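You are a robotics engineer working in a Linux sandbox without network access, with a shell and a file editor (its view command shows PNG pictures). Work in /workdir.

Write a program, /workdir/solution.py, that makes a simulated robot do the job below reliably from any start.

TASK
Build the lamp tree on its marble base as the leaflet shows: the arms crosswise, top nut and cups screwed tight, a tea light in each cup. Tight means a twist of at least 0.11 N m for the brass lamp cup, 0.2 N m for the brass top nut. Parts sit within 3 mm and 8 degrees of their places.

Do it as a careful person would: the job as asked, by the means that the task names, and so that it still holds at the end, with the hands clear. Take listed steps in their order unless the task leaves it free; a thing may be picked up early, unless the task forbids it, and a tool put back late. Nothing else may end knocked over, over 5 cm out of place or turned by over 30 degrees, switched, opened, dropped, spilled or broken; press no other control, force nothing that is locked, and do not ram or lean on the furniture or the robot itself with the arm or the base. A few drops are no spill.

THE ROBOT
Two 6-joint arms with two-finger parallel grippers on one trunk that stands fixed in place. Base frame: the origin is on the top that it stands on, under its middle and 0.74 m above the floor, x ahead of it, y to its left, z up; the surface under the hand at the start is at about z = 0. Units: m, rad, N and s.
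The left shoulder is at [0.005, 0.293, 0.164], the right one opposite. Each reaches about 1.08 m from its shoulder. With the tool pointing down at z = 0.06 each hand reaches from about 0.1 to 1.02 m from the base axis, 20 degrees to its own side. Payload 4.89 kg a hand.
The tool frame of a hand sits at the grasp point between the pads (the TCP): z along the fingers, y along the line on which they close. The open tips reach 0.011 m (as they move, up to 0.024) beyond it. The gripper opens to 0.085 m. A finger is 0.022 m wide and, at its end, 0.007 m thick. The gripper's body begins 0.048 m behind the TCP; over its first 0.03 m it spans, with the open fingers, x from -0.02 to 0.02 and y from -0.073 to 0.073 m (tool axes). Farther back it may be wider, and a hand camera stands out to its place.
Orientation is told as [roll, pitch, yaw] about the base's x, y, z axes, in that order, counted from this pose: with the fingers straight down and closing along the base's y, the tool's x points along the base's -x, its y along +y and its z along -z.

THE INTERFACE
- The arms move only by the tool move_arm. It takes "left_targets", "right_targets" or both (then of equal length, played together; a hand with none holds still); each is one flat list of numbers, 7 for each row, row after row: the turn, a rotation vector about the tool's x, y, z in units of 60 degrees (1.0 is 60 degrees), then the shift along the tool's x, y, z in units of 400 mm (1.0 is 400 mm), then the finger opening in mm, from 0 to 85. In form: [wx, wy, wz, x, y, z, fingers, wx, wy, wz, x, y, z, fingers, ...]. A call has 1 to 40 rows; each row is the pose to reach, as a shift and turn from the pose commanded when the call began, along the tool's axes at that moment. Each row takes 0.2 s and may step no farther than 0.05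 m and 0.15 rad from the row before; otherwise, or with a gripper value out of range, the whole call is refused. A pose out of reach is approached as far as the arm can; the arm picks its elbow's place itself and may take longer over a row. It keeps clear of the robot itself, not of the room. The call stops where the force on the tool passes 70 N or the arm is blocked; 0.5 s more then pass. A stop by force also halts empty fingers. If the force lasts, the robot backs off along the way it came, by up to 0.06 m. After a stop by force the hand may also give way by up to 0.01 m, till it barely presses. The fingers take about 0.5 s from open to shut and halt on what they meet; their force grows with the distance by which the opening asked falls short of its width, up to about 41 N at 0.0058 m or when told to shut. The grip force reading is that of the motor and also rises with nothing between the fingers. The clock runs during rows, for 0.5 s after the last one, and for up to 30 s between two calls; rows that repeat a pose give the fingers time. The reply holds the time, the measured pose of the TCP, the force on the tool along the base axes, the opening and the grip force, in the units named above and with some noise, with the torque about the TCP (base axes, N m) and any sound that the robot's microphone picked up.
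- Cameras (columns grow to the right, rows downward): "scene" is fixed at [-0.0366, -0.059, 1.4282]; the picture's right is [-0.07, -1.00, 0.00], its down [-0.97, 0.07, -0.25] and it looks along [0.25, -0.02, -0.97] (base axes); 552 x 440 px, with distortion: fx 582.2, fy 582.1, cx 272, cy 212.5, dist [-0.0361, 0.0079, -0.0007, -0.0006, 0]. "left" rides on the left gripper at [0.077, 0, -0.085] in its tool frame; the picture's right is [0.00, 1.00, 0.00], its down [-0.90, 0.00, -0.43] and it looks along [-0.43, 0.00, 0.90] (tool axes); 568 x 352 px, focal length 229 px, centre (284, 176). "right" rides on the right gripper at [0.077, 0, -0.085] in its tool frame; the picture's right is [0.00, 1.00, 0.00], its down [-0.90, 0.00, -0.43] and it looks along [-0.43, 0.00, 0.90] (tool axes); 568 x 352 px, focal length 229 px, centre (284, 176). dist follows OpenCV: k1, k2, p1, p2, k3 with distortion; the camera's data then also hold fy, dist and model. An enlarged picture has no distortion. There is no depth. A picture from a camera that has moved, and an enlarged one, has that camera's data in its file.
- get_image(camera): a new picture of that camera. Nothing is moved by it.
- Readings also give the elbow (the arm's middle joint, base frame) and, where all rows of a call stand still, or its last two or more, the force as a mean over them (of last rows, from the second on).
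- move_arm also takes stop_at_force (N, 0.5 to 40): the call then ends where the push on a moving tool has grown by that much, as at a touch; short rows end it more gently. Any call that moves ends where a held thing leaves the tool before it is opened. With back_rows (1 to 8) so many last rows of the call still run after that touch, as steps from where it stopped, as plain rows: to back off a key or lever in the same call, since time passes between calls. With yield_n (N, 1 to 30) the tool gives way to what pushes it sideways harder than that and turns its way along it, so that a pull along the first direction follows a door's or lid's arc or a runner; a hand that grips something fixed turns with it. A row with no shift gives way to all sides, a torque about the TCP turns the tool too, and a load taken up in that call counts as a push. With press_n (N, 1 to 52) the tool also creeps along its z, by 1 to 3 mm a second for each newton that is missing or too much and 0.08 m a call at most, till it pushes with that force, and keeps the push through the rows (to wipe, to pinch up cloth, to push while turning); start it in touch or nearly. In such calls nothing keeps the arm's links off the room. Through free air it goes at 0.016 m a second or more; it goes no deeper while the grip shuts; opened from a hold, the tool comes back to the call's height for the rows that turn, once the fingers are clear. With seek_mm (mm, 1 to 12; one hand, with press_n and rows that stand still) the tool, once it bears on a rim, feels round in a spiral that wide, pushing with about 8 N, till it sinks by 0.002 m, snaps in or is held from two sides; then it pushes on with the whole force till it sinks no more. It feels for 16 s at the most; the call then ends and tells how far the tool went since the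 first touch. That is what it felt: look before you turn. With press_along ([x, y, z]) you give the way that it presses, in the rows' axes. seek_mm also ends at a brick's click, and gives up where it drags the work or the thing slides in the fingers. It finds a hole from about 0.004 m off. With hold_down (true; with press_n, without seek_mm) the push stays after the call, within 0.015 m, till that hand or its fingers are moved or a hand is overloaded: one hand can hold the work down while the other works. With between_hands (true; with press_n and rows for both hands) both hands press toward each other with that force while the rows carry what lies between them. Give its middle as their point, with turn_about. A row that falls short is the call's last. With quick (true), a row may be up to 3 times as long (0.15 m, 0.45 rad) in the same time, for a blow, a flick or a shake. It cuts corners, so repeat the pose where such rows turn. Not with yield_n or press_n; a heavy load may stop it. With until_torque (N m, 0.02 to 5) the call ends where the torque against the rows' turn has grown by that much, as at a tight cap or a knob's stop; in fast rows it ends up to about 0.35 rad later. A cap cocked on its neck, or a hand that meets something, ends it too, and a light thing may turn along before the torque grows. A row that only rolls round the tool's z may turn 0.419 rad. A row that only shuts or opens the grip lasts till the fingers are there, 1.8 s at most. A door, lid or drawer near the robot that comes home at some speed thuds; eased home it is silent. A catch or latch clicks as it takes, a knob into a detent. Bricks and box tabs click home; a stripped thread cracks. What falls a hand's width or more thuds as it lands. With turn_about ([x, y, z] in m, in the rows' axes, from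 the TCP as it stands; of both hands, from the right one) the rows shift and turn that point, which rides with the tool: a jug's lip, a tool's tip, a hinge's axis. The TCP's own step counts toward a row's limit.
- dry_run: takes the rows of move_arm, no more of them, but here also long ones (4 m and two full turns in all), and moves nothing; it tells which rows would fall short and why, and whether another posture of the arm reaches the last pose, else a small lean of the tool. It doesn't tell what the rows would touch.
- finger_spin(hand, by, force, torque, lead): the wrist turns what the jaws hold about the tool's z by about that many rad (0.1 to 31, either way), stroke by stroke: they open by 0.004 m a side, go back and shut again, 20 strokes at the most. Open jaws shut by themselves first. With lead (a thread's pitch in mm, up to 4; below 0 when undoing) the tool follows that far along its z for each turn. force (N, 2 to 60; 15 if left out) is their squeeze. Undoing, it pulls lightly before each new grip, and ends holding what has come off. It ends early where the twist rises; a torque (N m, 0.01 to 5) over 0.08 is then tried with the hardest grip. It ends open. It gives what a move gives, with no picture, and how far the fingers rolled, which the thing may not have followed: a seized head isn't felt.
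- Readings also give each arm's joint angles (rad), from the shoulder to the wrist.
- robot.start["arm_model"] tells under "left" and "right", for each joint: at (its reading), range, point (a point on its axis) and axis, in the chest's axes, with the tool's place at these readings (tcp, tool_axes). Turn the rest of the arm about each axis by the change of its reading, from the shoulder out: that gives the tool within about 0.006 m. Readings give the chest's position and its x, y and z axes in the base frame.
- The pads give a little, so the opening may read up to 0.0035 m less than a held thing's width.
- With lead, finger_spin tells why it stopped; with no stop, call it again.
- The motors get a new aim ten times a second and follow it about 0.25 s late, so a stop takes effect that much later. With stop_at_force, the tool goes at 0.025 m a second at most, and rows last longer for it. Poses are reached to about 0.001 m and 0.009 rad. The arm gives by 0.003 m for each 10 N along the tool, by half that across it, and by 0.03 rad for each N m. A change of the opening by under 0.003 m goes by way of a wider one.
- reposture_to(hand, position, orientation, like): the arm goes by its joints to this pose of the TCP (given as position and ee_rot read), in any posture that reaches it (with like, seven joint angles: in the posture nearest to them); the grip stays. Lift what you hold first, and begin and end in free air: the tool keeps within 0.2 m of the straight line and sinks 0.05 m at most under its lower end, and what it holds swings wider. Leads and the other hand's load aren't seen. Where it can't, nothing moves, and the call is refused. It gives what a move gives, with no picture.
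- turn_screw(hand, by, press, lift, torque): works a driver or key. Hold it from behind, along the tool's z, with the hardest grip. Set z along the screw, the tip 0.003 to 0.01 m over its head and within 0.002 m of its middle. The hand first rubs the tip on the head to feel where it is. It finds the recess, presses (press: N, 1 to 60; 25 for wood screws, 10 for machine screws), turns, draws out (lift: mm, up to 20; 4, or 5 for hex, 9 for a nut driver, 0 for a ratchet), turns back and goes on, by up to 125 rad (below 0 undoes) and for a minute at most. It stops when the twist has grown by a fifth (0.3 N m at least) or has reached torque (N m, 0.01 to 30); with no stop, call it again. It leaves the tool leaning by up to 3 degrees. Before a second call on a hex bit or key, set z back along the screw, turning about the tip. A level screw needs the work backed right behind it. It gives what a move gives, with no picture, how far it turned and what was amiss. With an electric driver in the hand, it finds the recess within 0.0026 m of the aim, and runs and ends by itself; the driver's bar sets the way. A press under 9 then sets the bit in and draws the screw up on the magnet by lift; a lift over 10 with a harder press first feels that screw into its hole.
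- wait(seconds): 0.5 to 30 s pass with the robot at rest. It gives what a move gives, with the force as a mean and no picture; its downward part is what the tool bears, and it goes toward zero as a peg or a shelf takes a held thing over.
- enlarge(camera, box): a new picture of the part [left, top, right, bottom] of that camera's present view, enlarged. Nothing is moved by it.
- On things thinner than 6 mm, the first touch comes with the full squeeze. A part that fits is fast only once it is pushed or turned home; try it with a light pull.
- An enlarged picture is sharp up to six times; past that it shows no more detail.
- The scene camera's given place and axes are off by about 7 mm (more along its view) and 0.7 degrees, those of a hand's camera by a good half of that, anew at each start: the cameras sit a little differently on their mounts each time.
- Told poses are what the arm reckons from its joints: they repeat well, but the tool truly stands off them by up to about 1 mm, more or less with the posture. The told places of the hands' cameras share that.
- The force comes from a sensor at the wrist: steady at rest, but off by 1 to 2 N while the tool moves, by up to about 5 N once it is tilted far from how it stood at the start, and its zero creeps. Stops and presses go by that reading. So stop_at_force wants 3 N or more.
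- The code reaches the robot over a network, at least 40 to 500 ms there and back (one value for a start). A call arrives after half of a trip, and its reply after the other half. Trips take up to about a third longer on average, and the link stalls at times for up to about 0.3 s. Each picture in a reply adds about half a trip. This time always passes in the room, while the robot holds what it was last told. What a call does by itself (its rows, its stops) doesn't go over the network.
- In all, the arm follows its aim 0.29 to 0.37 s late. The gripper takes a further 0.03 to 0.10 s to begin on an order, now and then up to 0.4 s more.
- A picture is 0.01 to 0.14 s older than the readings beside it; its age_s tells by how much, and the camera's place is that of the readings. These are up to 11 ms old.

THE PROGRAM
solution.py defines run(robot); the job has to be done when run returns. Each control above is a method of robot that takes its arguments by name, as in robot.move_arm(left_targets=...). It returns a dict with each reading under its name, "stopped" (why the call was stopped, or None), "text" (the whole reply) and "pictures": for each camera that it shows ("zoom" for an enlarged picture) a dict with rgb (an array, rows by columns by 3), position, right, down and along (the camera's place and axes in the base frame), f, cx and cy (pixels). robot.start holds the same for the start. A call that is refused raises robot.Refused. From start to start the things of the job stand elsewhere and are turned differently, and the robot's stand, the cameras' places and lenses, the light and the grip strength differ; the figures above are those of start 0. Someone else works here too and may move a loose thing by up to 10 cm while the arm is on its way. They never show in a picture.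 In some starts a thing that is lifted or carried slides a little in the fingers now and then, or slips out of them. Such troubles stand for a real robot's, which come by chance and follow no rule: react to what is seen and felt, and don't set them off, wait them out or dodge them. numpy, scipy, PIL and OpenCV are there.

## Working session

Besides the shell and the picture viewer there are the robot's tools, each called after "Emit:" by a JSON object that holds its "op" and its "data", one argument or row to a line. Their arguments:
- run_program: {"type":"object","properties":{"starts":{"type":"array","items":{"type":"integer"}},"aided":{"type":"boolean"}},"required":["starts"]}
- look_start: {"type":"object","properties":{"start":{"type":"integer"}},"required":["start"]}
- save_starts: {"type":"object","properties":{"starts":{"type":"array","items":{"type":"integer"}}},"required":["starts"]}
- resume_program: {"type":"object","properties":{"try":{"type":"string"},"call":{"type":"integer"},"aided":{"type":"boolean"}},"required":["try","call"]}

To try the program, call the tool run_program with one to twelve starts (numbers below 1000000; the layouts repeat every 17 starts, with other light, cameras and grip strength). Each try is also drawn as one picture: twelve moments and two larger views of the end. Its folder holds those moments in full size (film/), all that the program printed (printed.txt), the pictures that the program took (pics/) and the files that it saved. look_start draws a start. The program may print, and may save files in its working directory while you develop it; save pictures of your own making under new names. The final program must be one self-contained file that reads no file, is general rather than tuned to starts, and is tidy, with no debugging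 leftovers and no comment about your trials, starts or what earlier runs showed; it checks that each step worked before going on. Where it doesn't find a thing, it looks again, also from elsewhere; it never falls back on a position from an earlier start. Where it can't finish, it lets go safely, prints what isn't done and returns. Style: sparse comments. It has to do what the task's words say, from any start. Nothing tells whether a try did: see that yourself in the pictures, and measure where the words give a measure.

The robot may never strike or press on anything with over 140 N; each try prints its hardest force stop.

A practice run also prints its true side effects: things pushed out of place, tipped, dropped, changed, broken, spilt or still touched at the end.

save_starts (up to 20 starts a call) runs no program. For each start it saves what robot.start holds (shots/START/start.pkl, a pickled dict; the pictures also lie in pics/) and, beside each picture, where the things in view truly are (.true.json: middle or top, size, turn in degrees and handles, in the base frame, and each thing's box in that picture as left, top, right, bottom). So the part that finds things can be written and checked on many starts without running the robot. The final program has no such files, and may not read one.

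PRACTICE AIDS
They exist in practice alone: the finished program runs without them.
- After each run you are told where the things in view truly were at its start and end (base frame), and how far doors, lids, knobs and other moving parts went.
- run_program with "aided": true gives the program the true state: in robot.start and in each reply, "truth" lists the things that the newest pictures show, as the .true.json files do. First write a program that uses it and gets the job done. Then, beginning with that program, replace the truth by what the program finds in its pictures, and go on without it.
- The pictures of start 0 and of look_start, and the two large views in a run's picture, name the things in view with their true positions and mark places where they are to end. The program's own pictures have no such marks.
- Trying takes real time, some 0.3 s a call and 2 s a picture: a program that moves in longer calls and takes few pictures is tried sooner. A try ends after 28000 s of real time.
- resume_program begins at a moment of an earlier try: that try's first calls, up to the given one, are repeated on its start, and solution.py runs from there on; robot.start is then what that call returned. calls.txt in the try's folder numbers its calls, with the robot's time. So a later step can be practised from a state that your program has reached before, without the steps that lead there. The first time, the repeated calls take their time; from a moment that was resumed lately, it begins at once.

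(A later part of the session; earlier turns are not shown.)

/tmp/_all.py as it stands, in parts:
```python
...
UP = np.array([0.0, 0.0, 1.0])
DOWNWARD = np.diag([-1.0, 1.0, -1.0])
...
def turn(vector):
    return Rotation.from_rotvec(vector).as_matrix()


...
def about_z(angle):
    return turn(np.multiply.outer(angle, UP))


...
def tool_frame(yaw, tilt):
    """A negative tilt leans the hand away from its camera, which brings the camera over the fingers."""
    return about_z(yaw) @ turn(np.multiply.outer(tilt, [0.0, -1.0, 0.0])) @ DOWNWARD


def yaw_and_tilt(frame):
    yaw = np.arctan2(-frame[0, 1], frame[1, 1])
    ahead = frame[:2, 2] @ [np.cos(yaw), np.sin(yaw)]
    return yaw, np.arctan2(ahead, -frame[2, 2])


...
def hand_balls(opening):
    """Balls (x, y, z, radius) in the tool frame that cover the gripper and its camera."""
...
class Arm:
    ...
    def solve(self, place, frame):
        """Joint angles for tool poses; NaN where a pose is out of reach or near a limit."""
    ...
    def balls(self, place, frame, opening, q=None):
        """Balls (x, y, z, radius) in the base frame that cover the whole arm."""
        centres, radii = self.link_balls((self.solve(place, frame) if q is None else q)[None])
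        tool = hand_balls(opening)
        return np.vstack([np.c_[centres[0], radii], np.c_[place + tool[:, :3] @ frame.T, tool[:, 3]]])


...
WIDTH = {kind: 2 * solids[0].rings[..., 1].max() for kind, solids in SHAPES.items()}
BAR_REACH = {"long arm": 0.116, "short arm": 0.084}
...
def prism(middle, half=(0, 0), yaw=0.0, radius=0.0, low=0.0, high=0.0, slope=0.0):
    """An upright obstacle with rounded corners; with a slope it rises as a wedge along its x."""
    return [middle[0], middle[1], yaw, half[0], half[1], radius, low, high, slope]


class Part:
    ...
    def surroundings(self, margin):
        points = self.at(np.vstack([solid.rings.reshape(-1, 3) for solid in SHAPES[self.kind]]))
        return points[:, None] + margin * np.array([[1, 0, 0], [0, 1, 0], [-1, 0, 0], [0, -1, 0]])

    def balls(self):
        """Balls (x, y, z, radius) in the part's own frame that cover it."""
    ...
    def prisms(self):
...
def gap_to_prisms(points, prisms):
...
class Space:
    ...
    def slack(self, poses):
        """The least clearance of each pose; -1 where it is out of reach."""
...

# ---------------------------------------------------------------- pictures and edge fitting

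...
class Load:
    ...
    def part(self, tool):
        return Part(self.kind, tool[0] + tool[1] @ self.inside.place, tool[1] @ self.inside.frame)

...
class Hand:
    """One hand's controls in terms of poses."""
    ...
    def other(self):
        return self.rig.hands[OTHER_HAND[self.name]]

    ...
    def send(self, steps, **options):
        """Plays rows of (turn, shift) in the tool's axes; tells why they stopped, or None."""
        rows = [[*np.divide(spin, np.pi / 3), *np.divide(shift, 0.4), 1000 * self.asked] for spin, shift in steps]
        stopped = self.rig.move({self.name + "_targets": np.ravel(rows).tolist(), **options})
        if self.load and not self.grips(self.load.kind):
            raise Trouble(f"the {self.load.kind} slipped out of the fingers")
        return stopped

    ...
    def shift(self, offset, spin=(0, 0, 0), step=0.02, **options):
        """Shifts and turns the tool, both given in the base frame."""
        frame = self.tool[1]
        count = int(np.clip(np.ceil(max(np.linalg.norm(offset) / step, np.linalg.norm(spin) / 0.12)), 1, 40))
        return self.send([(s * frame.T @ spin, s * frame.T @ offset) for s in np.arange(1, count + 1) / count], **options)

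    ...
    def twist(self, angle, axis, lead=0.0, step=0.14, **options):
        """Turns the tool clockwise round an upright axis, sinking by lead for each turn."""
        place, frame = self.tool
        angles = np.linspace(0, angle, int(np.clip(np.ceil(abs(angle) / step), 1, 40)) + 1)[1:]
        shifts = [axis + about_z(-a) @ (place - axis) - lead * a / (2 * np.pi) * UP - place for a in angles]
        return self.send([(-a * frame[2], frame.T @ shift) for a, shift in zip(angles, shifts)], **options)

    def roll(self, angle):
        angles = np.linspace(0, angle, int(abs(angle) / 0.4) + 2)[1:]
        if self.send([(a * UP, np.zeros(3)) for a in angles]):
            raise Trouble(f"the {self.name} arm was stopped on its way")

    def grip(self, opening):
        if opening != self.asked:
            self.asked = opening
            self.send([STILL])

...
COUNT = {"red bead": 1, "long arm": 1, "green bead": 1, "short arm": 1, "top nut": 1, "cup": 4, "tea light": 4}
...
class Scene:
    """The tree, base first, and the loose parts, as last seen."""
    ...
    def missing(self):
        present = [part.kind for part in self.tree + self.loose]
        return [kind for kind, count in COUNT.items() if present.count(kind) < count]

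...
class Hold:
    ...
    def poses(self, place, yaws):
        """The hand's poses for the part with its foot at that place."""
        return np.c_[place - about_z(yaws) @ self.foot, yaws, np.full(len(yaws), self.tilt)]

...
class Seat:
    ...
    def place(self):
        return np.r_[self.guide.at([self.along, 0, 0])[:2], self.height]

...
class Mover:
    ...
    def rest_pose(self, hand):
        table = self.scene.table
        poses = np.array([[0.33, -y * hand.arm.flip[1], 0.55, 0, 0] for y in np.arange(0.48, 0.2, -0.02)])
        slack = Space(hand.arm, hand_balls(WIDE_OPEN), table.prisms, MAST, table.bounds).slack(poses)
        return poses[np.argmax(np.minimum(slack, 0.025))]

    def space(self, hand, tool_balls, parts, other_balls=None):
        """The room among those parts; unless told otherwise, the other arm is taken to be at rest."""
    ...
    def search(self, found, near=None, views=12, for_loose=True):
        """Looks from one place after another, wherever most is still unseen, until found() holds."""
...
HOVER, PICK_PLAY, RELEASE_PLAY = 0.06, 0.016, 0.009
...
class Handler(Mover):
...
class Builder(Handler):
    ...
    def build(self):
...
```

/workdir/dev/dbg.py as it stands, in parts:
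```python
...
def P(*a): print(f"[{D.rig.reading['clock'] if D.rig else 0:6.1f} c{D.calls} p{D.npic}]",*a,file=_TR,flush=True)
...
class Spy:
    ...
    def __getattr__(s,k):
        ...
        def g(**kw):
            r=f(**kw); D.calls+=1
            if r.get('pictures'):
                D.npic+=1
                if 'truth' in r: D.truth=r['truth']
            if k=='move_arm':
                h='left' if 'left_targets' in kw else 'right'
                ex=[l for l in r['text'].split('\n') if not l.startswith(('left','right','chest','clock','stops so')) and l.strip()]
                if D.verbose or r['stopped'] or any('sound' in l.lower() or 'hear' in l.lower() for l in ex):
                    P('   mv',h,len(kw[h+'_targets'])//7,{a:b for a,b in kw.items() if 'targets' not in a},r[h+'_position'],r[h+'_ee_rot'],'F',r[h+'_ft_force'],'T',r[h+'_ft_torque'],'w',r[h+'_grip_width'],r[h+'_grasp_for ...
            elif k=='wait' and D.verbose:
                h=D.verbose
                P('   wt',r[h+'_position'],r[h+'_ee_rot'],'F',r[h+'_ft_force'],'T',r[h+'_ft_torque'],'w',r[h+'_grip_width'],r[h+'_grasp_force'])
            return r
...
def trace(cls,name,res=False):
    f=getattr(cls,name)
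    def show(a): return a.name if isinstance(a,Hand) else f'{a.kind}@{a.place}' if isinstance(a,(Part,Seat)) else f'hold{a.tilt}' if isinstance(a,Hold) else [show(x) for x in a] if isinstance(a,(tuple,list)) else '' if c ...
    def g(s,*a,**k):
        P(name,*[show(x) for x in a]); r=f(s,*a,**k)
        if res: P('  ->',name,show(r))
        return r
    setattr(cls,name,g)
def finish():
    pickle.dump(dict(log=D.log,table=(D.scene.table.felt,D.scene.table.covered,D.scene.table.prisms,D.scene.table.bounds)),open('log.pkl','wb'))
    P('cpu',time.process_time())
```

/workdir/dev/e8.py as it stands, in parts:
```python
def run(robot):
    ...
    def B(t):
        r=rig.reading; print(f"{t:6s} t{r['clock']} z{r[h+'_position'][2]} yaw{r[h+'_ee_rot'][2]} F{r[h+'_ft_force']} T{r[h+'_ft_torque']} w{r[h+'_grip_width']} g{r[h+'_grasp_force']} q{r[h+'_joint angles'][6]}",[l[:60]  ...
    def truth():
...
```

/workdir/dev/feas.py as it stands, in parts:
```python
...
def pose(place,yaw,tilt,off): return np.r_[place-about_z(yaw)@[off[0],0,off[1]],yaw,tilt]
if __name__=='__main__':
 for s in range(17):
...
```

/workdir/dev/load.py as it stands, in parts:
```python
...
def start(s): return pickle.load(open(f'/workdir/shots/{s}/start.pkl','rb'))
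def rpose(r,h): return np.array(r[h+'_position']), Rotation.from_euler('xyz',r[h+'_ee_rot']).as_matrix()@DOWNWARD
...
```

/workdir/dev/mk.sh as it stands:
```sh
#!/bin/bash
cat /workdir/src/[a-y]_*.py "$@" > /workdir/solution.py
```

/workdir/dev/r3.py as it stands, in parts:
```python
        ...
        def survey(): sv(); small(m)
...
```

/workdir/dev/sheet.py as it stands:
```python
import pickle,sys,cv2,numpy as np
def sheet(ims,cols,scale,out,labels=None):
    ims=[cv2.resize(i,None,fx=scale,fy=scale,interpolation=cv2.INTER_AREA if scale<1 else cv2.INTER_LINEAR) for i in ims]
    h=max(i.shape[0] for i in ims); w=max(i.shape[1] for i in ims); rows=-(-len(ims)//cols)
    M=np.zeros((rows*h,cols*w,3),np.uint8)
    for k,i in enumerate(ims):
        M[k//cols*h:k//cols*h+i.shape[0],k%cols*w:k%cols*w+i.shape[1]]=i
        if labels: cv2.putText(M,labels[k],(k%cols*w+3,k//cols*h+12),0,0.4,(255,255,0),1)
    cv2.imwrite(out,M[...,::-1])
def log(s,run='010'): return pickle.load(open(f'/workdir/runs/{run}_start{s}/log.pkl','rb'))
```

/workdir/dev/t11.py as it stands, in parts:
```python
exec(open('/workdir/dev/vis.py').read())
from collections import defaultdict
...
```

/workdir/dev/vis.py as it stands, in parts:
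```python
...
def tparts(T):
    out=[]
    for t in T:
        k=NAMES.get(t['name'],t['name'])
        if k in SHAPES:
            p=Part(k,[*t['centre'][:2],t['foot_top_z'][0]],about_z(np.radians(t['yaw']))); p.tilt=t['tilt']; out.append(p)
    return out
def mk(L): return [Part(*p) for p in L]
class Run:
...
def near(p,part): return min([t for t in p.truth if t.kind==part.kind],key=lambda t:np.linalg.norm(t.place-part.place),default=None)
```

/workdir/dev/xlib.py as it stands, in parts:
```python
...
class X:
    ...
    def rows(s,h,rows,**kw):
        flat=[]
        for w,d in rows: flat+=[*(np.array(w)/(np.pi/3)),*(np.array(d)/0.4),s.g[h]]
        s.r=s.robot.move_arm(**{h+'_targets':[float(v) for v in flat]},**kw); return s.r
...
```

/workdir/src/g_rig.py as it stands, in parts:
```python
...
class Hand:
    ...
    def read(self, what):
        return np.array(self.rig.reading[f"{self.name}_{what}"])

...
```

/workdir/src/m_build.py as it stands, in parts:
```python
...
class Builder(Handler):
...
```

```bash
cd /workdir && cat > dev/ins.py <<'EOF'
import sys,re,glob,numpy as np
for f in sorted(glob.glob(f'/workdir/runs/{sys.argv[1]}*/trace.txt')):
    L=open(f).read().split('\n')
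    for i,l in enumerate(L):
        if re.search(r'\] inspect',l):
            o=[]
            for k in L[i+1:i+4]:
                m=re.search(r'fit (.*?)x1 pics\[(\d+)\] sup (\S+) .*moved \[(.*?)\] err \[(.*?)\] tilt (\S+)',k)
                if m: mv=np.array(m[4].split(),float); e=np.array(m[5].split(),float); o.append(f'{m[3]} e{np.round(e,1).tolist()} t{m[6]}'); kind=m[1]; n=m[2]
            if o: print(f.split('/')[-2][4:],kind,n,'true',np.round(mv-e,1).tolist(),'|',' | '.join(o))
EOF
python dev/ins.py 017
```

```text
start0 red bead 37 true [0.3, 0.1, -0.4] | 0.93 e[-0.1, 0.3, 0.4] t0/0.4 | 0.93 e[-0.2, 0.4, 0.3] t0/0.7 | 0.92 e[-0.2, 0.5, 0.3] t0/0.7
start0 long arm 44 true [0.6, 1.0, -6.3] | 0.38 e[-0.5, -1.0, 5.5] t7/0.4 | 0.64 e[-0.4, -1.3, -1.1] t7/5.9 | 0.66 e[-0.4, -1.5, -1.5] t7/6.4
start1 red bead 37 true [-0.6, 0.9, 0.2] | 0.95 e[-0.1, -0.4, -0.0] t0/0.5 | 0.95 e[-0.1, -0.3, -0.1] t0/0.6 | 0.94 e[-0.1, -0.3, -0.1] t0/0.6
start1 long arm 44 true [0.2, -0.2, -3.4] | 0.62 e[-0.4, -0.5, 1.6] t3/1.3 | 0.77 e[-0.4, -0.5, -0.4] t3/2.3 | 0.80 e[-0.4, -0.6, -0.5] t3/2.3
start1 green bead 51 true [-0.2, -0.2, 0.1] | 0.97 e[0.3, 0.0, 1.0] t1/0.9 | 0.97 e[0.3, 0.0, 1.1] t1/0.9 | 0.96 e[0.3, 0.0, 1.1] t1/0.9
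start1 short arm 58 true [0.1, -0.7, 0.5] | 0.69 e[0.0, 0.8, -0.7] t0/0.2 | 0.70 e[0.0, 0.8, -0.9] t0/0.3 | 0.70 e[0.0, 0.8, -0.8] t0/0.2
start1 top nut 73 true [-0.4, 0.3, 0.0] | 0.96 e[-0.1, -0.0, 0.0] t0/0.6 | 0.96 e[-0.1, -0.0, -0.0] t0/0.7 | 0.96 e[-0.1, -0.0, -0.0] t0/0.7
start1 cup 80 true [0.2, 0.2, -0.3] | 0.87 e[-0.2, -0.3, 0.5] t0/0.5 | 0.87 e[-0.1, -0.3, 0.4] t0/0.5 | 0.87 e[-0.1, -0.3, 0.4] t0/0.5
start2 red bead 33 true [-0.2, 1.0, 0.5] | 0.93 e[0.7, -0.3, -0.6] t0/0.2 | 0.92 e[0.7, -0.3, -0.6] t0/0.3 | 0.92 e[0.7, -0.3, -0.7] t0/0.3
start2 long arm 40 true [-0.2, 0.0, -0.2] | 0.82 e[0.6, 0.8, -0.6] t0/0.7 | 0.84 e[0.6, 1.1, -1.3] t0/0.7 | 0.83 e[0.6, 1.1, -1.3] t0/0.7
start2 green bead 47 true [1.5, 1.7, 1.7] | 0.54 e[-0.4, -0.7, 0.1] t3/0.9 | 0.63 e[-0.1, -0.8, 2.1] t3/1.5 | 0.56 e[-0.2, -0.7, 1.4] t3/0.4
start2 green bead 52 true [0.0, 0.4, -1.3] | 0.52 e[0.2, -0.2, 1.8] t6/1.9 | 0.55 e[0.6, -0.2, 4.5] t6/2.2 | 0.55 e[0.6, -0.2, 5.0] t6/2.2
start2 green bead 57 true [-0.8, -0.2, -2.7] | 0.89 e[0.1, 0.2, 0.9] t3/2.0 | 0.89 e[0.0, 0.2, 0.5] t3/2.1 | 0.89 e[0.0, 0.2, 0.4] t3/2.1
start2 short arm 64 true [0.2, 0.2, -0.4] | 0.73 e[-0.3, -0.1, -0.3] t0/0.5 | 0.71 e[-0.2, -0.1, -0.4] t0/0.6 | 0.71 e[-0.3, -0.1, -0.5] t0/0.6
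start2 top nut 109 true [-0.1, 0.0, -0.7] | 0.97 e[-0.2, 0.3, 0.3] t0/0.2 | 0.96 e[-0.2, 0.3, 0.1] t0/0.2 | 0.97 e[-0.2, 0.3, 0.1] t0/0.2
start2 top nut 115 true [-0.1, 0.7, 0.2] | 0.93 e[0.5, -0.5, -0.3] t0/0.6 | 0.93 e[0.6, -0.6, -0.5] t0/0.7 | 0.93 e[0.6, -0.6, -0.5] t0/0.7
start4 red bead 41 true [0.5, 0.4, 0.1] | 0.92 e[-0.9, -0.3, 0.4] t0/0.4 | 0.92 e[-0.9, -0.3, 0.4] t0/0.4 | 0.91 e[-0.9, -0.3, 0.4] t0/0.4
start4 long arm 48 true [0.1, -1.0, 0.8] | 0.83 e[-0.3, -0.1, -1.3] t0/0.3 | 0.83 e[-0.3, -0.2, -1.4] t0/0.4 | 0.83 e[-0.3, -0.2, -1.4] t0/0.4
start4 green bead 55 true [0.3, 0.1, 0.1] | 0.98 e[-0.6, 0.1, 0.8] t0/0.2 | 0.98 e[-0.6, 0.1, 0.9] t0/0.2 | 0.98 e[-0.6, 0.1, 0.9] t0/0.2
start4 short arm 62 true [-0.2, -0.4, 0.0] | 0.77 e[-0.1, 0.4, -0.6] t0/0.7 | 0.77 e[-0.1, 0.4, -0.7] t0/0.8 | 0.78 e[-0.1, 0.4, -0.7] t0/0.8
start4 top nut 69 true [-0.6, 0.0, -0.8] | 0.94 e[0.2, 0.1, 0.6] t1/0.8 | 0.95 e[0.3, -0.0, 0.4] t1/0.9 | 0.95 e[0.3, -0.0, 0.3] t1/0.9
start4 cup 78 true [-0.5, 0.6, 0.3] | 0.85 e[0.6, -0.1, -0.2] t0/0.4 | 0.85 e[0.6, -0.1, -0.3] t0/0.4 | 0.85 e[0.6, -0.1, -0.3] t0/0.4
start4 cup 104 true [-0.8, -0.4, 0.0] | 0.87 e[0.9, 0.1, 0.4] t0/0.1 | 0.87 e[0.9, 0.1, 0.4] t0/0.1 | 0.87 e[0.8, 0.0, 0.4] t0/0.1
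start6 red bead 32 true [0.0, 0.5, 0.4] | 0.94 e[-0.5, -0.2, -0.2] t0/1.0 | 0.94 e[-0.6, -0.1, -0.2] t0/1.2 | 0.94 e[-0.6, -0.1, -0.2] t0/1.2
start6 long arm 39 true [-0.4, -0.2, 0.2] | 0.79 e[-0.0, -0.7, -1.0] t0/0.5 | 0.79 e[-0.0, -0.7, -0.6] t0/0.8 | 0.81 e[-0.0, -0.7, -0.5] t0/0.8
start6 green bead 46 true [-0.5, 0.0, 0.4] | 0.95 e[0.1, -0.2, 0.9] t0/0.1 | 0.95 e[0.1, -0.2, 1.0] t0/0.1 | 0.95 e[0.1, -0.2, 1.0] t0/0.1
start6 short arm 53 true [0.3, -0.1, 0.4] | 0.71 e[-0.0, 0.4, -1.1] t0/0.7 | 0.72 e[-0.0, 0.4, -1.2] t0/0.7 | 0.74 e[-0.0, 0.4, -1.2] t0/0.8
start6 top nut 60 true [-0.3, -0.1, -0.9] | 0.94 e[0.1, 0.2, 0.6] t1/0.4 | 0.96 e[0.3, 0.2, 0.3] t1/0.4 | 0.96 e[0.3, 0.2, 0.3] t1/0.4
start7 red bead 37 true [0.1, -0.2, -0.3] | 0.93 e[0.0, 0.4, 0.4] t0/0.8 | 0.93 e[0.0, 0.4, 0.4] t0/0.8 | 0.93 e[0.0, 0.4, 0.4] t0/0.8
start7 long arm 44 true [0.1, 1.6, -8.5] | 0.30 e[-0.2, -1.5, 8.8] t8/0.4 | 0.49 e[-0.1, -1.3, 2.9] t8/6.1 | 0.67 e[-0.4, -1.0, -0.4] t8/8.0
start7 green bead 51 true [0.1, 0.9, -0.3] | 0.96 e[-0.2, -0.4, 1.4] t0/0.2 | 0.96 e[-0.2, -0.4, 1.5] t0/0.2 | 0.96 e[-0.2, -0.4, 1.5] t0/0.2
start7 short arm 58 true [0.0, 0.7, -0.9] | 0.78 e[-0.3, -0.2, 0.4] t0/0.8 | 0.77 e[-0.4, -0.2, 0.3] t0/0.9 | 0.76 e[-0.4, -0.2, 0.3] t0/0.9
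start7 top nut 65 true [-0.8, -0.3, -0.2] | 0.93 e[0.5, 0.1, 0.3] t0/0.3 | 0.93 e[0.5, 0.1, 0.2] t0/0.4 | 0.93 e[0.5, 0.1, 0.2] t0/0.4
```

```bash
cd /workdir && cat > dev/r1.py <<'EOF'
def run(robot):
    m=Builder(Spy(robot))
    try:
        m.survey(); print('missing',m.scene.missing(),'bounds',np.round(m.scene.table.bounds,2),len(m.scene.table.prisms))
    except Exception: P(traceback.format_exc()); print(traceback.format_exc()[-300:])
    finish()
EOF
dev/mk.sh dev/dbg.py dev/r1.py; cat dev/load.py
```

```text
import glob,os,pickle,json
_src=''.join(open(f).read() for f in sorted(glob.glob('/workdir/src/[a-y]_*.py')))
open('/tmp/_all.py','w').write(_src)
exec(compile(_src,'/tmp/_all.py','exec'),globals())
np.set_printoptions(precision=4,suppress=True,linewidth=160)
def start(s): return pickle.load(open(f'/workdir/shots/{s}/start.pkl','rb'))
def rpose(r,h): return np.array(r[h+'_position']), Rotation.from_euler('xyz',r[h+'_ee_rot']).as_matrix()@DOWNWARD
def proj(pc,X):
    q=np.asarray(X,float)-pc['position']; z=q@pc['along']; x=(q@pc['right'])/z; y=(q@pc['down'])/z
    if 'dist' in pc:
        k=pc['dist']; r2=x*x+y*y; s=1+k[0]*r2+k[1]*r2*r2; x,y=x*s,y*s
    return np.stack([pc['f']*x+pc['cx'],pc['f']*y+pc['cy']],-1),z
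```

Emit:
{"op": "run_program", "data": {
  "starts": [8,9,10,11,13,14,15,16],
  "aided": true
}}

```text
start 8: the program ran to its end; ended at 90 s after 62 calls; force stops 0; side effects: none; picture: runs/020_start8/film.png
truly, at the start (base frame, m): marble lamp base middle [0.281, -0.019, 0.084], turned -54.0 degrees; red bead middle [0.14, 0.134, 0.02], turned -137.0 degrees; long lamp arm middle [0.409, 0.159, 0.012], turned -86.0 degrees; tea light middle [0.233, -0.363, 0.009], turned 130.0 degrees; tea light middle [0.133, -0.202, 0.009], turned 156.0 degrees; green bead middle [0.063, 0.222, 0.028], turned -23.0 degrees; short lamp arm middle [0.319, 0.223, 0.012], turned -77.0 degrees; tea light middle [0.525, -0.348, 0.009], turned 115.0 degrees; tea light middle [0.42, -0.048, 0.009], turned 41.0 degrees; brass lamp cup middle [0.121, 0.031, 0.012], turned 126.0 degrees; brass lamp cup middle [0.397, -0.196, 0.012], turned 120.0 degrees; brass lamp cup middle [0.353, -0.383, 0.012], turned 7.0 degrees; brass lamp cup middle [0.36, -0.275, 0.012], turned 173.0 degrees; brass top nut middle [0.212, 0.361, 0.023], turned 115.0 degrees; lamp tree leaflet middle [0.583, -0.084, 0.133], turned -91.0 degrees
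truly, at the end (base frame, m): marble lamp base middle [0.281, -0.019, 0.084], turned -54.0 degrees; red bead middle [0.14, 0.134, 0.02], turned -137.0 degrees; long lamp arm middle [0.409, 0.159, 0.012], turned -86.0 degrees; tea light middle [0.233, -0.363, 0.009], turned 130.0 degrees; tea light middle [0.133, -0.202, 0.009], turned 156.0 degrees; green bead middle [0.063, 0.222, 0.028], turned -23.0 degrees; short lamp arm middle [0.319, 0.223, 0.012], turned -77.0 degrees; tea light middle [0.525, -0.348, 0.009], turned 115.0 degrees; tea light middle [0.42, -0.048, 0.009], turned 41.0 degrees; brass lamp cup middle [0.121, 0.031, 0.012], turned 126.0 degrees; brass lamp cup middle [0.397, -0.196, 0.012], turned 120.0 degrees; brass lamp cup middle [0.353, -0.383, 0.012], turned 7.0 degrees; brass lamp cup middle [0.36, -0.275, 0.012], turned 173.0 degrees; brass top nut middle [0.212, 0.361, 0.023], turned 115.0 degrees; lamp tree leaflet middle [0.583, -0.084, 0.133], turned -91.0 degrees
missing [] bounds [-0.59  0.91  0.7 ] 43

start 9: the program ran to its end; ended at 119 s after 89 calls; force stops 0; side effects: none; picture: runs/020_start9/film.png
truly, at the start (base frame, m): marble lamp base middle [0.22, -0.019, 0.084], turned 172.0 degrees; red bead middle [0.204, 0.16, 0.02], turned -179.0 degrees; long lamp arm middle [0.476, 0.252, 0.012], turned -94.0 degrees; tea light middle [0.377, -0.306, 0.009], turned 173.0 degrees; tea light middle [0.483, -0.194, 0.009], turned -167.0 degrees; green bead middle [0.184, 0.373, 0.028], turned -123.0 degrees; short lamp arm middle [0.353, 0.15, 0.012], turned 179.0 degrees; tea light middle [0.27, -0.139, 0.009], turned 65.0 degrees; brass lamp cup middle [0.343, -0.07, 0.012], turned -67.0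 degrees; brass lamp cup middle [0.431, -0.103, 0.012], turned 85.0 degrees; brass lamp cup middle [0.471, -0.001, 0.012], turned 92.0 degrees; brass lamp cup middle [0.357, -0.214, 0.012], turned 106.0 degrees; brass top nut middle [0.119, 0.09, 0.023], turned -156.0 degrees; lamp tree leaflet middle [0.635, 0.0, 0.133], turned -90.0 degrees
truly, at the end (base frame, m): marble lamp base middle [0.22, -0.019, 0.084], turned 172.0 degrees; red bead middle [0.204, 0.16, 0.02], turned -179.0 degrees; long lamp arm middle [0.476, 0.252, 0.012], turned -94.0 degrees; tea light middle [0.377, -0.306, 0.009], turned 173.0 degrees; tea light middle [0.483, -0.194, 0.009], turned -167.0 degrees; green bead middle [0.184, 0.373, 0.028], turned -123.0 degrees; short lamp arm middle [0.353, 0.15, 0.012], turned 179.0 degrees; tea light middle [0.161, -0.242, 0.009], turned 8.0 degrees; tea light middle [0.27, -0.139, 0.009], turned 65.0 degrees; brass lamp cup middle [0.343, -0.07, 0.012], turned -67.0 degrees; brass lamp cup middle [0.431, -0.103, 0.012], turned 85.0 degrees; brass lamp cup middle [0.471, -0.001, 0.012], turned 92.0 degrees; brass lamp cup middle [0.357, -0.214, 0.012], turned 106.0 degrees; brass top nut middle [0.119, 0.09, 0.023], turned -156.0 degrees; painted swivel lid middle [0.422, 0.589, 0.03], turned to 130.0 degrees (shut 0.0, open 135.0); red pot middle [0.323, 0.591, 0.009], turned -90.0 degrees
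truly, parts that move: painted swivel lid turns from 0 (shut) to 135 (open) degrees: 130 at the start, 130 to 130 on the way, 130 at the end
missing [] bounds [-0.55  0.92  0.86] 38

start 10: the program ran to its end; ended at 74 s after 64 calls; force stops 0; side effects: none; picture: runs/020_start10/film.png
truly, at the start (base frame, m): marble lamp base middle [0.239, 0.007, 0.084], turned -112.0 degrees; red bead middle [0.418, -0.027, 0.02], turned 12.0 degrees; long lamp arm middle [0.46, 0.226, 0.012], turned -83.0 degrees; tea light middle [0.179, -0.316, 0.009], turned -105.0 degrees; tea light middle [0.493, -0.33, 0.009], turned 153.0 degrees; green bead middle [0.281, 0.393, 0.028], turned 65.0 degrees; short lamp arm middle [0.356, 0.274, 0.012], turned -87.0 degrees; tea light middle [0.348, -0.401, 0.009], turned -25.0 degrees; tea light middle [0.327, -0.181, 0.009], turned 109.0 degrees; brass lamp cup middle [0.253, -0.192, 0.012], turned 12.0 degrees; brass lamp cup middle [0.473, -0.197, 0.012], turned -91.0 degrees; brass lamp cup middle [0.098, -0.173, 0.012], turned -95.0 degrees; brass lamp cup middle [0.403, 0.065, 0.012], turned 170.0 degrees; brass top nut middle [0.298, 0.257, 0.023], turned -170.0 degrees; lamp tree leaflet middle [0.615, -0.018, 0.133], turned -88.0 degrees; painted pine box middle [0.423, 0.5, 0.013], turned -88.0 degrees
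truly, at the end (base frame, m): marble lamp base middle [0.239, 0.007, 0.084], turned -112.0 degrees; red bead middle [0.418, -0.027, 0.02], turned 12.0 degrees; long lamp arm middle [0.46, 0.226, 0.012], turned -83.0 degrees; tea light middle [0.179, -0.316, 0.009], turned -105.0 degrees; tea light middle [0.493, -0.33, 0.009], turned 153.0 degrees; green bead middle [0.281, 0.393, 0.028], turned 65.0 degrees; short lamp arm middle [0.356, 0.274, 0.012], turned -87.0 degrees; tea light middle [0.348, -0.401, 0.009], turned -25.0 degrees; tea light middle [0.327, -0.181, 0.009], turned 109.0 degrees; brass lamp cup middle [0.253, -0.192, 0.012], turned 12.0 degrees; brass lamp cup middle [0.473, -0.197, 0.012], turned -91.0 degrees; brass lamp cup middle [0.098, -0.173, 0.012], turned -95.0 degrees; brass lamp cup middle [0.403, 0.065, 0.012], turned 170.0 degrees; brass top nut middle [0.298, 0.257, 0.023], turned -170.0 degrees
missing [] bounds [-0.54  0.9   0.75] 20

start 11: the program ran to its end; ended at 136 s after 90 calls; force stops 0; side effects: none; picture: runs/020_start11/film.png
truly, at the start (base frame, m): marble lamp base middle [0.249, 0.012, 0.084], turned -93.0 degrees; red bead middle [0.337, 0.182, 0.02], turned -78.0 degrees; long lamp arm middle [0.091, 0.157, 0.012], turned -72.0 degrees; tea light middle [0.312, -0.343, 0.009], turned 11.0 degrees; tea light middle [0.153, -0.099, 0.009], turned -87.0 degrees; green bead middle [0.101, -0.042, 0.028], turned -83.0 degrees; short lamp arm middle [0.433, 0.338, 0.012], turned -108.0 degrees; tea light middle [0.444, -0.253, 0.009], turned 145.0 degrees; brass lamp cup middle [0.276, -0.249, 0.012], turned -53.0 degrees; brass lamp cup middle [0.192, -0.277, 0.012], turned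 1.0 degrees; brass lamp cup middle [0.364, 0.049, 0.012], turned -69.0 degrees; brass lamp cup middle [0.28, -0.159, 0.012], turned 144.0 degrees; brass top nut middle [0.177, 0.265, 0.023], turned 99.0 degrees; lamp tree leaflet middle [0.519, 0.019, 0.133], turned -88.0 degrees
truly, at the end (base frame, m): marble lamp base middle [0.249, 0.012, 0.084], turned -93.0 degrees; red bead middle [0.337, 0.182, 0.02], turned -78.0 degrees; long lamp arm middle [0.091, 0.157, 0.012], turned -72.0 degrees; tea light middle [0.312, -0.343, 0.009], turned 11.0 degrees; tea light middle [0.153, -0.099, 0.009], turned -87.0 degrees; green bead middle [0.101, -0.042, 0.028], turned -83.0 degrees; short lamp arm middle [0.433, 0.338, 0.012], turned -108.0 degrees; tea light middle [0.444, -0.253, 0.009], turned 145.0 degrees; tea light middle [0.067, -0.285, 0.009], turned 1.0 degrees; brass lamp cup middle [0.276, -0.249, 0.012], turned -53.0 degrees; brass lamp cup middle [0.192, -0.277, 0.012], turned 1.0 degrees; brass lamp cup middle [0.364, 0.049, 0.012], turned -69.0 degrees; brass lamp cup middle [0.28, -0.159, 0.012], turned 144.0 degrees; brass top nut middle [0.177, 0.265, 0.023], turned 99.0 degrees
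truly, parts that move: painted swivel lid turns from 0 (shut) to 135 (open) degrees: 130 at the start, 130 to 130 on the way, 130 at the end
missing [] bounds [-0.54  0.89  0.65] 32

start 13: the program ran to its end; ended at 99 s after 69 calls; force stops 0; side effects: none; picture: runs/020_start13/film.png
truly, at the start (base frame, m): marble lamp base middle [0.269, 0.032, 0.084], turned -116.0 degrees; red bead middle [0.316, 0.165, 0.02], turned 3.0 degrees; long lamp arm middle [0.472, 0.158, 0.012], turned -100.0 degrees; tea light middle [0.422, -0.122, 0.009], turned 45.0 degrees; tea light middle [0.282, -0.363, 0.009], turned 129.0 degrees; green bead middle [0.318, 0.242, 0.028], turned -18.0 degrees; short lamp arm middle [0.391, 0.329, 0.012], turned 166.0 degrees; tea light middle [0.143, -0.302, 0.009], turned -127.0 degrees; tea light middle [0.495, -0.113, 0.009], turned -175.0 degrees; brass lamp cup middle [0.192, -0.155, 0.012], turned -129.0 degrees; brass lamp cup middle [0.467, -0.008, 0.012], turned -176.0 degrees; brass lamp cup middle [0.446, -0.199, 0.012], turned -3.0 degrees; brass lamp cup middle [0.573, -0.296, 0.012], turned -127.0 degrees; brass top nut middle [0.554, 0.248, 0.023], turned 91.0 degrees; lamp tree leaflet middle [0.635, 0.0, 0.133], turned -90.0 degrees
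truly, at the end (base frame, m): marble lamp base middle [0.269, 0.032, 0.084], turned -116.0 degrees; red bead middle [0.316, 0.165, 0.02], turned 3.0 degrees; long lamp arm middle [0.472, 0.158, 0.012], turned -100.0 degrees; tea light middle [0.422, -0.122, 0.009], turned 45.0 degrees; tea light middle [0.282, -0.363, 0.009], turned 129.0 degrees; green bead middle [0.318, 0.242, 0.028], turned -18.0 degrees; short lamp arm middle [0.391, 0.329, 0.012], turned 166.0 degrees; tea light middle [0.143, -0.302, 0.009], turned -127.0 degrees; tea light middle [0.495, -0.113, 0.009], turned -175.0 degrees; brass lamp cup middle [0.192, -0.155, 0.012], turned -129.0 degrees; brass lamp cup middle [0.467, -0.008, 0.012], turned -176.0 degrees; brass lamp cup middle [0.446, -0.199, 0.012], turned -3.0 degrees; brass lamp cup middle [0.573, -0.296, 0.012], turned -127.0 degrees; brass top nut middle [0.554, 0.248, 0.023], turned 91.0 degrees; lamp tree leaflet middle [0.635, 0.0, 0.133], turned -90.0 degrees
missing [] bounds [-0.54  0.88  0.75] 27

start 14: the program ran to its end; ended at 117 s after 81 calls; force stops 0; side effects: none; picture: runs/020_start14/film.png
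truly, at the start (base frame, m): marble lamp base middle [0.322, -0.063, 0.084], turned 30.0 degrees; red bead middle [0.166, 0.022, 0.02], turned 10.0 degrees; long lamp arm middle [0.454, 0.208, 0.012], turned -88.0 degrees; tea light middle [0.393, -0.266, 0.009], turned -167.0 degrees; tea light middle [0.469, -0.365, 0.009], turned 174.0 degrees; green bead middle [0.176, 0.324, 0.028], turned -59.0 degrees; short lamp arm middle [0.36, 0.174, 0.012], turned -97.0 degrees; tea light middle [0.156, -0.19, 0.009], turned -61.0 degrees; tea light middle [0.471, -0.034, 0.009], turned -2.0 degrees; brass lamp cup middle [0.267, 0.069, 0.012], turned -83.0 degrees; brass lamp cup middle [0.19, -0.118, 0.012], turned 11.0 degrees; brass lamp cup middle [0.463, -0.21, 0.012], turned 30.0 degrees; brass lamp cup middle [0.242, -0.424, 0.012], turned -55.0 degrees; brass top nut middle [0.181, 0.193, 0.023], turned -3.0 degrees; lamp tree leaflet middle [0.63, -0.043, 0.133], turned -90.0 degrees
truly, at the end (base frame, m): marble lamp base middle [0.322, -0.063, 0.084], turned 30.0 degrees; red bead middle [0.166, 0.022, 0.02], turned 10.0 degrees; long lamp arm middle [0.454, 0.208, 0.012], turned -88.0 degrees; tea light middle [0.393, -0.266, 0.009], turned -167.0 degrees; tea light middle [0.469, -0.365, 0.009], turned 174.0 degrees; green bead middle [0.176, 0.324, 0.028], turned -59.0 degrees; short lamp arm middle [0.36, 0.174, 0.012], turned -97.0 degrees; tea light middle [0.156, -0.19, 0.009], turned -61.0 degrees; tea light middle [0.471, -0.034, 0.009], turned -2.0 degrees; brass lamp cup middle [0.267, 0.069, 0.012], turned -83.0 degrees; brass lamp cup middle [0.19, -0.118, 0.012], turned 11.0 degrees; brass lamp cup middle [0.463, -0.21, 0.012], turned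 30.0 degrees; brass lamp cup middle [0.242, -0.424, 0.012], turned -55.0 degrees; brass top nut middle [0.181, 0.193, 0.023], turned -3.0 degrees; painted pine box middle [0.423, 0.45, 0.013], turned -88.0 degrees; red pot middle [0.323, 0.405, 0.009], turned -90.0 degrees
truly, parts that move: painted swivel lid turns from 0 (shut) to 135 (open) degrees: 130 at the start, 130 to 130 on the way, 130 at the end
missing [] bounds [-0.59  0.9   0.74] 22

start 15: the program ran to its end; ended at 75 s after 62 calls; force stops 0; side effects: none; picture: runs/020_start15/film.png
truly, at the start (base frame, m): marble lamp base middle [0.264, 0.091, 0.084], turned -70.0 degrees; red bead middle [0.117, 0.196, 0.02], turned -72.0 degrees; long lamp arm middle [0.442, 0.318, 0.012], turned 92.0 degrees; tea light middle [0.563, -0.347, 0.009], turned 78.0 degrees; tea light middle [0.487, -0.187, 0.009], turned 75.0 degrees; green bead middle [0.322, 0.381, 0.028], turned 106.0 degrees; short lamp arm middle [0.322, 0.305, 0.012], turned 167.0 degrees; tea light middle [0.26, -0.1, 0.009], turned 156.0 degrees; tea light middle [0.354, -0.147, 0.009], turned 155.0 degrees; brass lamp cup middle [0.327, -0.295, 0.012], turned 50.0 degrees; brass lamp cup middle [0.2, -0.321, 0.012], turned 129.0 degrees; brass lamp cup middle [0.348, -0.042, 0.012], turned -71.0 degrees; brass lamp cup middle [0.377, -0.218, 0.012], turned -107.0 degrees; brass top nut middle [0.387, 0.218, 0.023], turned 178.0 degrees; lamp tree leaflet middle [0.635, 0.0, 0.133], turned -90.0 degrees
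truly, at the end (base frame, m): marble lamp base middle [0.264, 0.091, 0.084], turned -70.0 degrees; red bead middle [0.117, 0.196, 0.02], turned -72.0 degrees; long lamp arm middle [0.442, 0.318, 0.012], turned 92.0 degrees; tea light middle [0.563, -0.347, 0.009], turned 78.0 degrees; tea light middle [0.487, -0.187, 0.009], turned 75.0 degrees; green bead middle [0.322, 0.381, 0.028], turned 106.0 degrees; short lamp arm middle [0.322, 0.305, 0.012], turned 167.0 degrees; tea light middle [0.26, -0.1, 0.009], turned 156.0 degrees; tea light middle [0.354, -0.147, 0.009], turned 155.0 degrees; brass lamp cup middle [0.327, -0.295, 0.012], turned 50.0 degrees; brass lamp cup middle [0.2, -0.321, 0.012], turned 129.0 degrees; brass lamp cup middle [0.348, -0.042, 0.012], turned -71.0 degrees; brass lamp cup middle [0.377, -0.218, 0.012], turned -107.0 degrees; brass top nut middle [0.387, 0.218, 0.023], turned 178.0 degrees
missing [] bounds [-0.54  0.88  0.75] 27

start 16: the program ran to its end; ended at 100 s after 72 calls; force stops 0; side effects: none; picture: runs/020_start16/film.png
truly, at the start (base frame, m): marble lamp base middle [0.408, -0.034, 0.084], turned 38.0 degrees; red bead middle [0.334, 0.314, 0.02], turned -119.0 degrees; long lamp arm middle [0.472, 0.314, 0.012], turned 53.0 degrees; tea light middle [0.326, -0.304, 0.009], turned -48.0 degrees; tea light middle [0.448, -0.375, 0.009], turned 32.0 degrees; green bead middle [0.213, 0.303, 0.028], turned 26.0 degrees; short lamp arm middle [0.192, 0.029, 0.012], turned -169.0 degrees; tea light middle [0.276, -0.066, 0.009], turned -29.0 degrees; brass lamp cup middle [0.537, -0.268, 0.012], turned 80.0 degrees; brass lamp cup middle [0.287, -0.225, 0.012], turned -15.0 degrees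; brass lamp cup middle [0.409, -0.255, 0.012], turned 28.0 degrees; brass lamp cup middle [0.257, -0.366, 0.012], turned 0.0 degrees; brass top nut middle [0.5, 0.12, 0.023], turned -39.0 degrees; lamp tree leaflet middle [0.633, -0.014, 0.133], turned -90.0 degrees
truly, at the end (base frame, m): marble lamp base middle [0.408, -0.034, 0.084], turned 38.0 degrees; red bead middle [0.334, 0.314, 0.02], turned -119.0 degrees; long lamp arm middle [0.472, 0.314, 0.012], turned 53.0 degrees; tea light middle [0.326, -0.304, 0.009], turned -48.0 degrees; tea light middle [0.448, -0.375, 0.009], turned 32.0 degrees; green bead middle [0.213, 0.303, 0.028], turned 26.0 degrees; short lamp arm middle [0.192, 0.029, 0.012], turned -169.0 degrees; tea light middle [0.123, -0.248, 0.009], turned -91.0 degrees; tea light middle [0.276, -0.066, 0.009], turned -29.0 degrees; brass lamp cup middle [0.537, -0.268, 0.012], turned 80.0 degrees; brass lamp cup middle [0.287, -0.225, 0.012], turned -15.0 degrees; brass lamp cup middle [0.409, -0.255, 0.012], turned 28.0 degrees; brass lamp cup middle [0.257, -0.366, 0.012], turned 0.0 degrees; brass top nut middle [0.5, 0.12, 0.023], turned -39.0 degrees; painted pine box middle [0.423, 0.5, 0.013], turned -88.0 degrees; painted swivel lid middle [0.422, 0.589, 0.03], turned to 130.0 degrees (shut 0.0, open 135.0)
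truly, parts that move: painted swivel lid turns from 0 (shut) to 135 (open) degrees: 130 at the start, 130 to 130 on the way, 130 at the end
missing [] bounds [-0.54  1.06  0.74] 38
```

```bash
cd /workdir && cat > dev/mock.py <<'EOF'
exec(open('/workdir/dev/vis.py').read())
import sys,traceback,io,contextlib
SRC={**{i:f'017_start{i}' for i in range(8)},**{i:f'020_start{i}' for i in (8,9,10,11,13,14,15,16)},12:'013_start12'}
def world(n):
    f=f'/tmp/world{n}.pkl'
    if not os.path.exists(f):
        r=Run(SRC[n]); e=max([e for e in r.E.values() if len(e['tree'])==1],key=lambda e:(len(e['loose']),-e['n']))
        tree,loose=e['tree'],list(e['loose'])
        if len(loose)<13:
            T=[t for k in r.E.values() for t in tparts(k['truth']) if t.place[2]<0.003 and t.kind!='base']
            for t in T:
                if all(np.linalg.norm(t.place-l[1])>0.02 for l in loose) and [l[0] for l in loose].count(t.kind)<COUNT[t.kind]: loose.append((t.kind,t.place,t.frame))
        pickle.dump((tree,loose,r.table),open(f,'wb'))
    return pickle.load(open(f,'rb'))
class Fake:
    class Refused(Exception): pass
    def __init__(s,n): s.start=start(n); s.r={k:v for k,v in s.start.items() if k!='pictures'}; s.r['stopped']=None; s.calls=0; s.worst=(1,''); s.m=None; s.tag=''
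    def put(s,h,p,R):
        q=s.m.rig.hands[h].arm.solve(p,R)
        if np.isnan(q[0]): s.note(-1,'unreachable'); return False
        s.r[h+'_position']=p.tolist(); s.r[h+'_ee_rot']=Rotation.from_matrix(R@DOWNWARD.T).as_euler('xyz').tolist(); s.r[h+'_joint angles']=np.insert(q,2,0).tolist(); return True
    def note(s,v,w=''):
        if v<s.worst[0]: s.worst=(round(float(v),4),w+' '+'>'.join(f.name for f in traceback.extract_stack() if f.filename.endswith('_all.py'))[-60:]+' '+s.tag)
    def move_arm(s,**k):
        h='left' if 'left_targets' in k else 'right'; rows=np.reshape(k[h+'_targets'],(-1,7)); hand=s.m.rig.hands[h]; p,R=rpose(s.r,h); s.r=dict(s.r); s.calls+=1
        assert len(rows)<=40
        d=np.diff(np.vstack([np.zeros(7),rows]),axis=0); assert np.linalg.norm(d[:,3:6],axis=1).max()*.4<0.05
        s.r['clock']+=0.2*len(rows)+0.8; poses=[]
        for r in rows:
            P,Q=p+R@r[3:6]*.4,R@turn(r[:3]*np.pi/3)
            if not s.put(h,P,Q): break
            poses.append(np.r_[P,yaw_and_tilt(Q)])
        w=rows[-1,6]/1000; near=[x for x in s.m.scene.loose+s.m.scene.tree[1:] if np.linalg.norm((x.place-P)[:2])<(0.06 if x.kind in BAR_REACH else 0.03)]
        if w<s.r[h+'_grip_width']-1e-4 and w<0.001 and near: w=WIDTH[near[0].kind]
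        elif w<0.001: w=s.r[h+'_grip_width']
        s.r[h+'_grip_width']=w
        if poses:
            parts=s.m.scene.tree+[x for x in s.m.scene.loose if all(np.linalg.norm((x.place-q[:3])[:2])>(0.06 if x.kind in BAR_REACH else 0.03) for q in (P,p))]
            s.note(s.m.space(hand,hand_balls(w),parts,hand.other.balls()).slack(np.array(poses)).min())
        return s.r
    def wait(s,seconds): s.calls+=1; s.r['clock']+=seconds+.5; return s.r
class Dummy: held=[]
Hand.picture=lambda s,points=None:Dummy()
def fit(*a,**k): return 0.9
def _look(s,hand,for_loose=True): s.tree_lost=False; return Dummy()
Scene.look=_look; Scene.refine=lambda s,h,p:True
Handler.lower=lambda s,hand,height,*a,**k:hand.shift((height-hand.load.part(hand.tool).place[2])*UP)
exec(open('/workdir/dev/mock2.py').read())
def make(n,shift=None):
    f=Fake(n); m=Builder(f); f.m=m; tree,loose,tb=world(n); sc=m.scene
    sc.tree,sc.loose,sc.tree_lost=mk(tree),mk(loose),False
    sc.table.felt,sc.table.covered,sc.table.prisms,sc.table.bounds=tb
    if shift is not None:
        rg=np.random.default_rng(shift)
        for p in [sc.tree[0]]+[sc.loose[i] for i in rg.permutation(len(sc.loose))[:3]]:
            o=np.array(sc.table.prisms+[q for x in sc.tree+sc.loose if x is not p for q in x.prisms()]+[prism((0,0),radius=.1,high=1),prism((0,.293),radius=.08,high=1),prism((0,-.293),radius=.08,high=1)])
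            for _ in range(200):
                a=rg.uniform(0,6.28); c=Part(p.kind,p.place+rg.uniform(.04,.1)*np.array([np.cos(a),np.sin(a),0]),p.frame@about_z(rg.uniform(-.3,.3)))
                pts=c.surroundings(0).reshape(-1,3)*[1,1,0]+0.005*UP
                if gap_to_prisms(pts,o).min()>0.025 and pts[:,0].min()>0.06: p.place,p.frame=c.place,c.frame; break
    m.rests={h:m.rest_pose(h) for h in m.hands}
    for h in m.hands: f.put(h.name,m.rests[h][:3],tool_frame(*m.rests[h][3:]))
    m.rig.reading=f.r; m.survey=lambda:None
    return m,f
def one(n,shift=None,verbose=False):
    m,f=make(n,shift); t=time.process_time(); relays=[]
    bn=m.bring_nearer
    def b(kind,*a): relays.append(kind); return bn(kind,*a)
    m.bring_nearer=b; ins=m.install
    def i(seat): f.tag=seat.kind; return ins(seat)
    m.install=i
    if not verbose:
        def gc(*a): raise RuntimeError(str(sys.exc_info()[1]))
        m.get_clear=gc
    try:
        with contextlib.redirect_stdout(io.StringIO()): m.build()
        res='ok'
    except Exception as e: res=f'FAIL {f.tag}: {e}'; one.tb=traceback.format_exc()
    print(n,shift,np.round(m.scene.tree[0].place[:2],2),res,f'cpu{time.process_time()-t:.0f} calls{f.calls} t{f.r["clock"]:.0f}',f.worst,relays,flush=True); return m,f
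if __name__=='__main__':
    for a in sys.argv[1:]:
        a=a.split(':'); one(int(a[0]),int(a[1]) if len(a)>1 else None)
        if os.environ.get('TB'): print(getattr(one,'tb','')[:2500])
EOF
cat > dev/mock2.py <<'EOF'
def _screw(s,hand,seat,ap):
    axis=hand.load.part(hand.tool).place; hand.load=None
    hand.twist(ap.swing/2,axis); hand.grip(WIDTH[seat.kind]+RELEASE_PLAY); hand.roll(-ap.swing); hand.roll(0.6)
Builder.screw=_screw
EOF
export OMP_NUM_THREADS=1 OPENBLAS_NUM_THREADS=1; (python dev/mock.py 0 1 2 3 4 5 6 7 8 > /tmp/a.txt 2>&1 & python dev/mock.py 9 10 11 12 13 14 15 16 > /tmp/b.txt 2>&1; wait); cat /tmp/a.txt /tmp/b.txt | cut -c1-250
```

```text
0 None [0.24 0.04] FAIL green bead: the place of the green bead can't be seen cpu2 calls52 t83 (0.0074, ' build>install>put>shift>send>move red bead') []
1 None [ 0.3  -0.02] FAIL green bead: the green bead slipped out of the fingers cpu2 calls56 t91 (0.0071, ' build>install>put>shift>send>move red bead') []
2 None [0.32 0.1 ] FAIL green bead: the green bead slipped out of the fingers cpu3 calls55 t92 (0.0074, ' build>install>put>shift>send>move red bead') []
3 None [ 0.37 -0.01] FAIL red bead: the marble base can't be seen cpu0 calls8 t14 (0.0161, ' build>install>fetch>pick>shift>send>move red bead') []
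4 None [ 0.18 -0.04] FAIL green bead: the green bead slipped out of the fingers cpu2 calls54 t88 (0.0074, ' build>install>put>shift>send>move red bead') []
5 None [0.28 0.03] FAIL red bead: the right arm has no clear way cpu5 calls1 t1 (0.0251, ' build>install>fetch>pick>grip>send>move red bead') []
6 None [0.35 0.05] FAIL green bead: the green bead slipped out of the fingers cpu1 calls53 t87 (0.0074, ' build>install>put>shift>send>move red bead') []
7 None [ 0.26 -0.06] FAIL green bead: the green bead slipped out of the fingers cpu2 calls57 t105 (0.0074, ' build>install>put>shift>send>move red bead') []
8 None [ 0.28 -0.02] FAIL green bead: the green bead slipped out of the fingers cpu1 calls52 t87 (0.0074, ' build>install>put>shift>send>move red bead') []
9 None [ 0.22 -0.02] FAIL red bead: the red bead slipped out of the fingers cpu0 calls10 t18 (0.0161, ' build>install>fetch>pick>shift>send>move red bead') []
10 None [0.24 0.01] FAIL long arm: the place of the long arm can't be seen cpu1 calls29 t50 (0.0074, ' build>install>put>shift>send>move red bead') []
11 None [0.25 0.01] FAIL green bead: the green bead slipped out of the fingers cpu2 calls55 t96 (0.0074, ' build>install>put>shift>send>move red bead') []
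12 None [ 0.29 -0.29] FAIL red bead: the red bead slipped out of the fingers cpu1 calls14 t26 (0.0068, ' build>install>fetch>pick>shift>send>move red bead') []
13 None [0.27 0.03] FAIL red bead: the red bead slipped out of the fingers cpu0 calls9 t16 (0.0196, ' build>install>fetch>pick>shift>send>move red bead') []
14 None [ 0.32 -0.06] FAIL green bead: the green bead slipped out of the fingers cpu2 calls52 t91 (0.0074, ' build>install>put>shift>send>move red bead') []
15 None [0.26 0.09] FAIL green bead: the green bead slipped out of the fingers cpu2 calls56 t90 (0.0074, ' build>install>put>shift>send>move red bead') []
16 None [ 0.41 -0.03] FAIL green bead: the green bead slipped out of the fingers cpu2 calls53 t87 (0.0074, ' build>install>put>shift>send>move red bead') []
```

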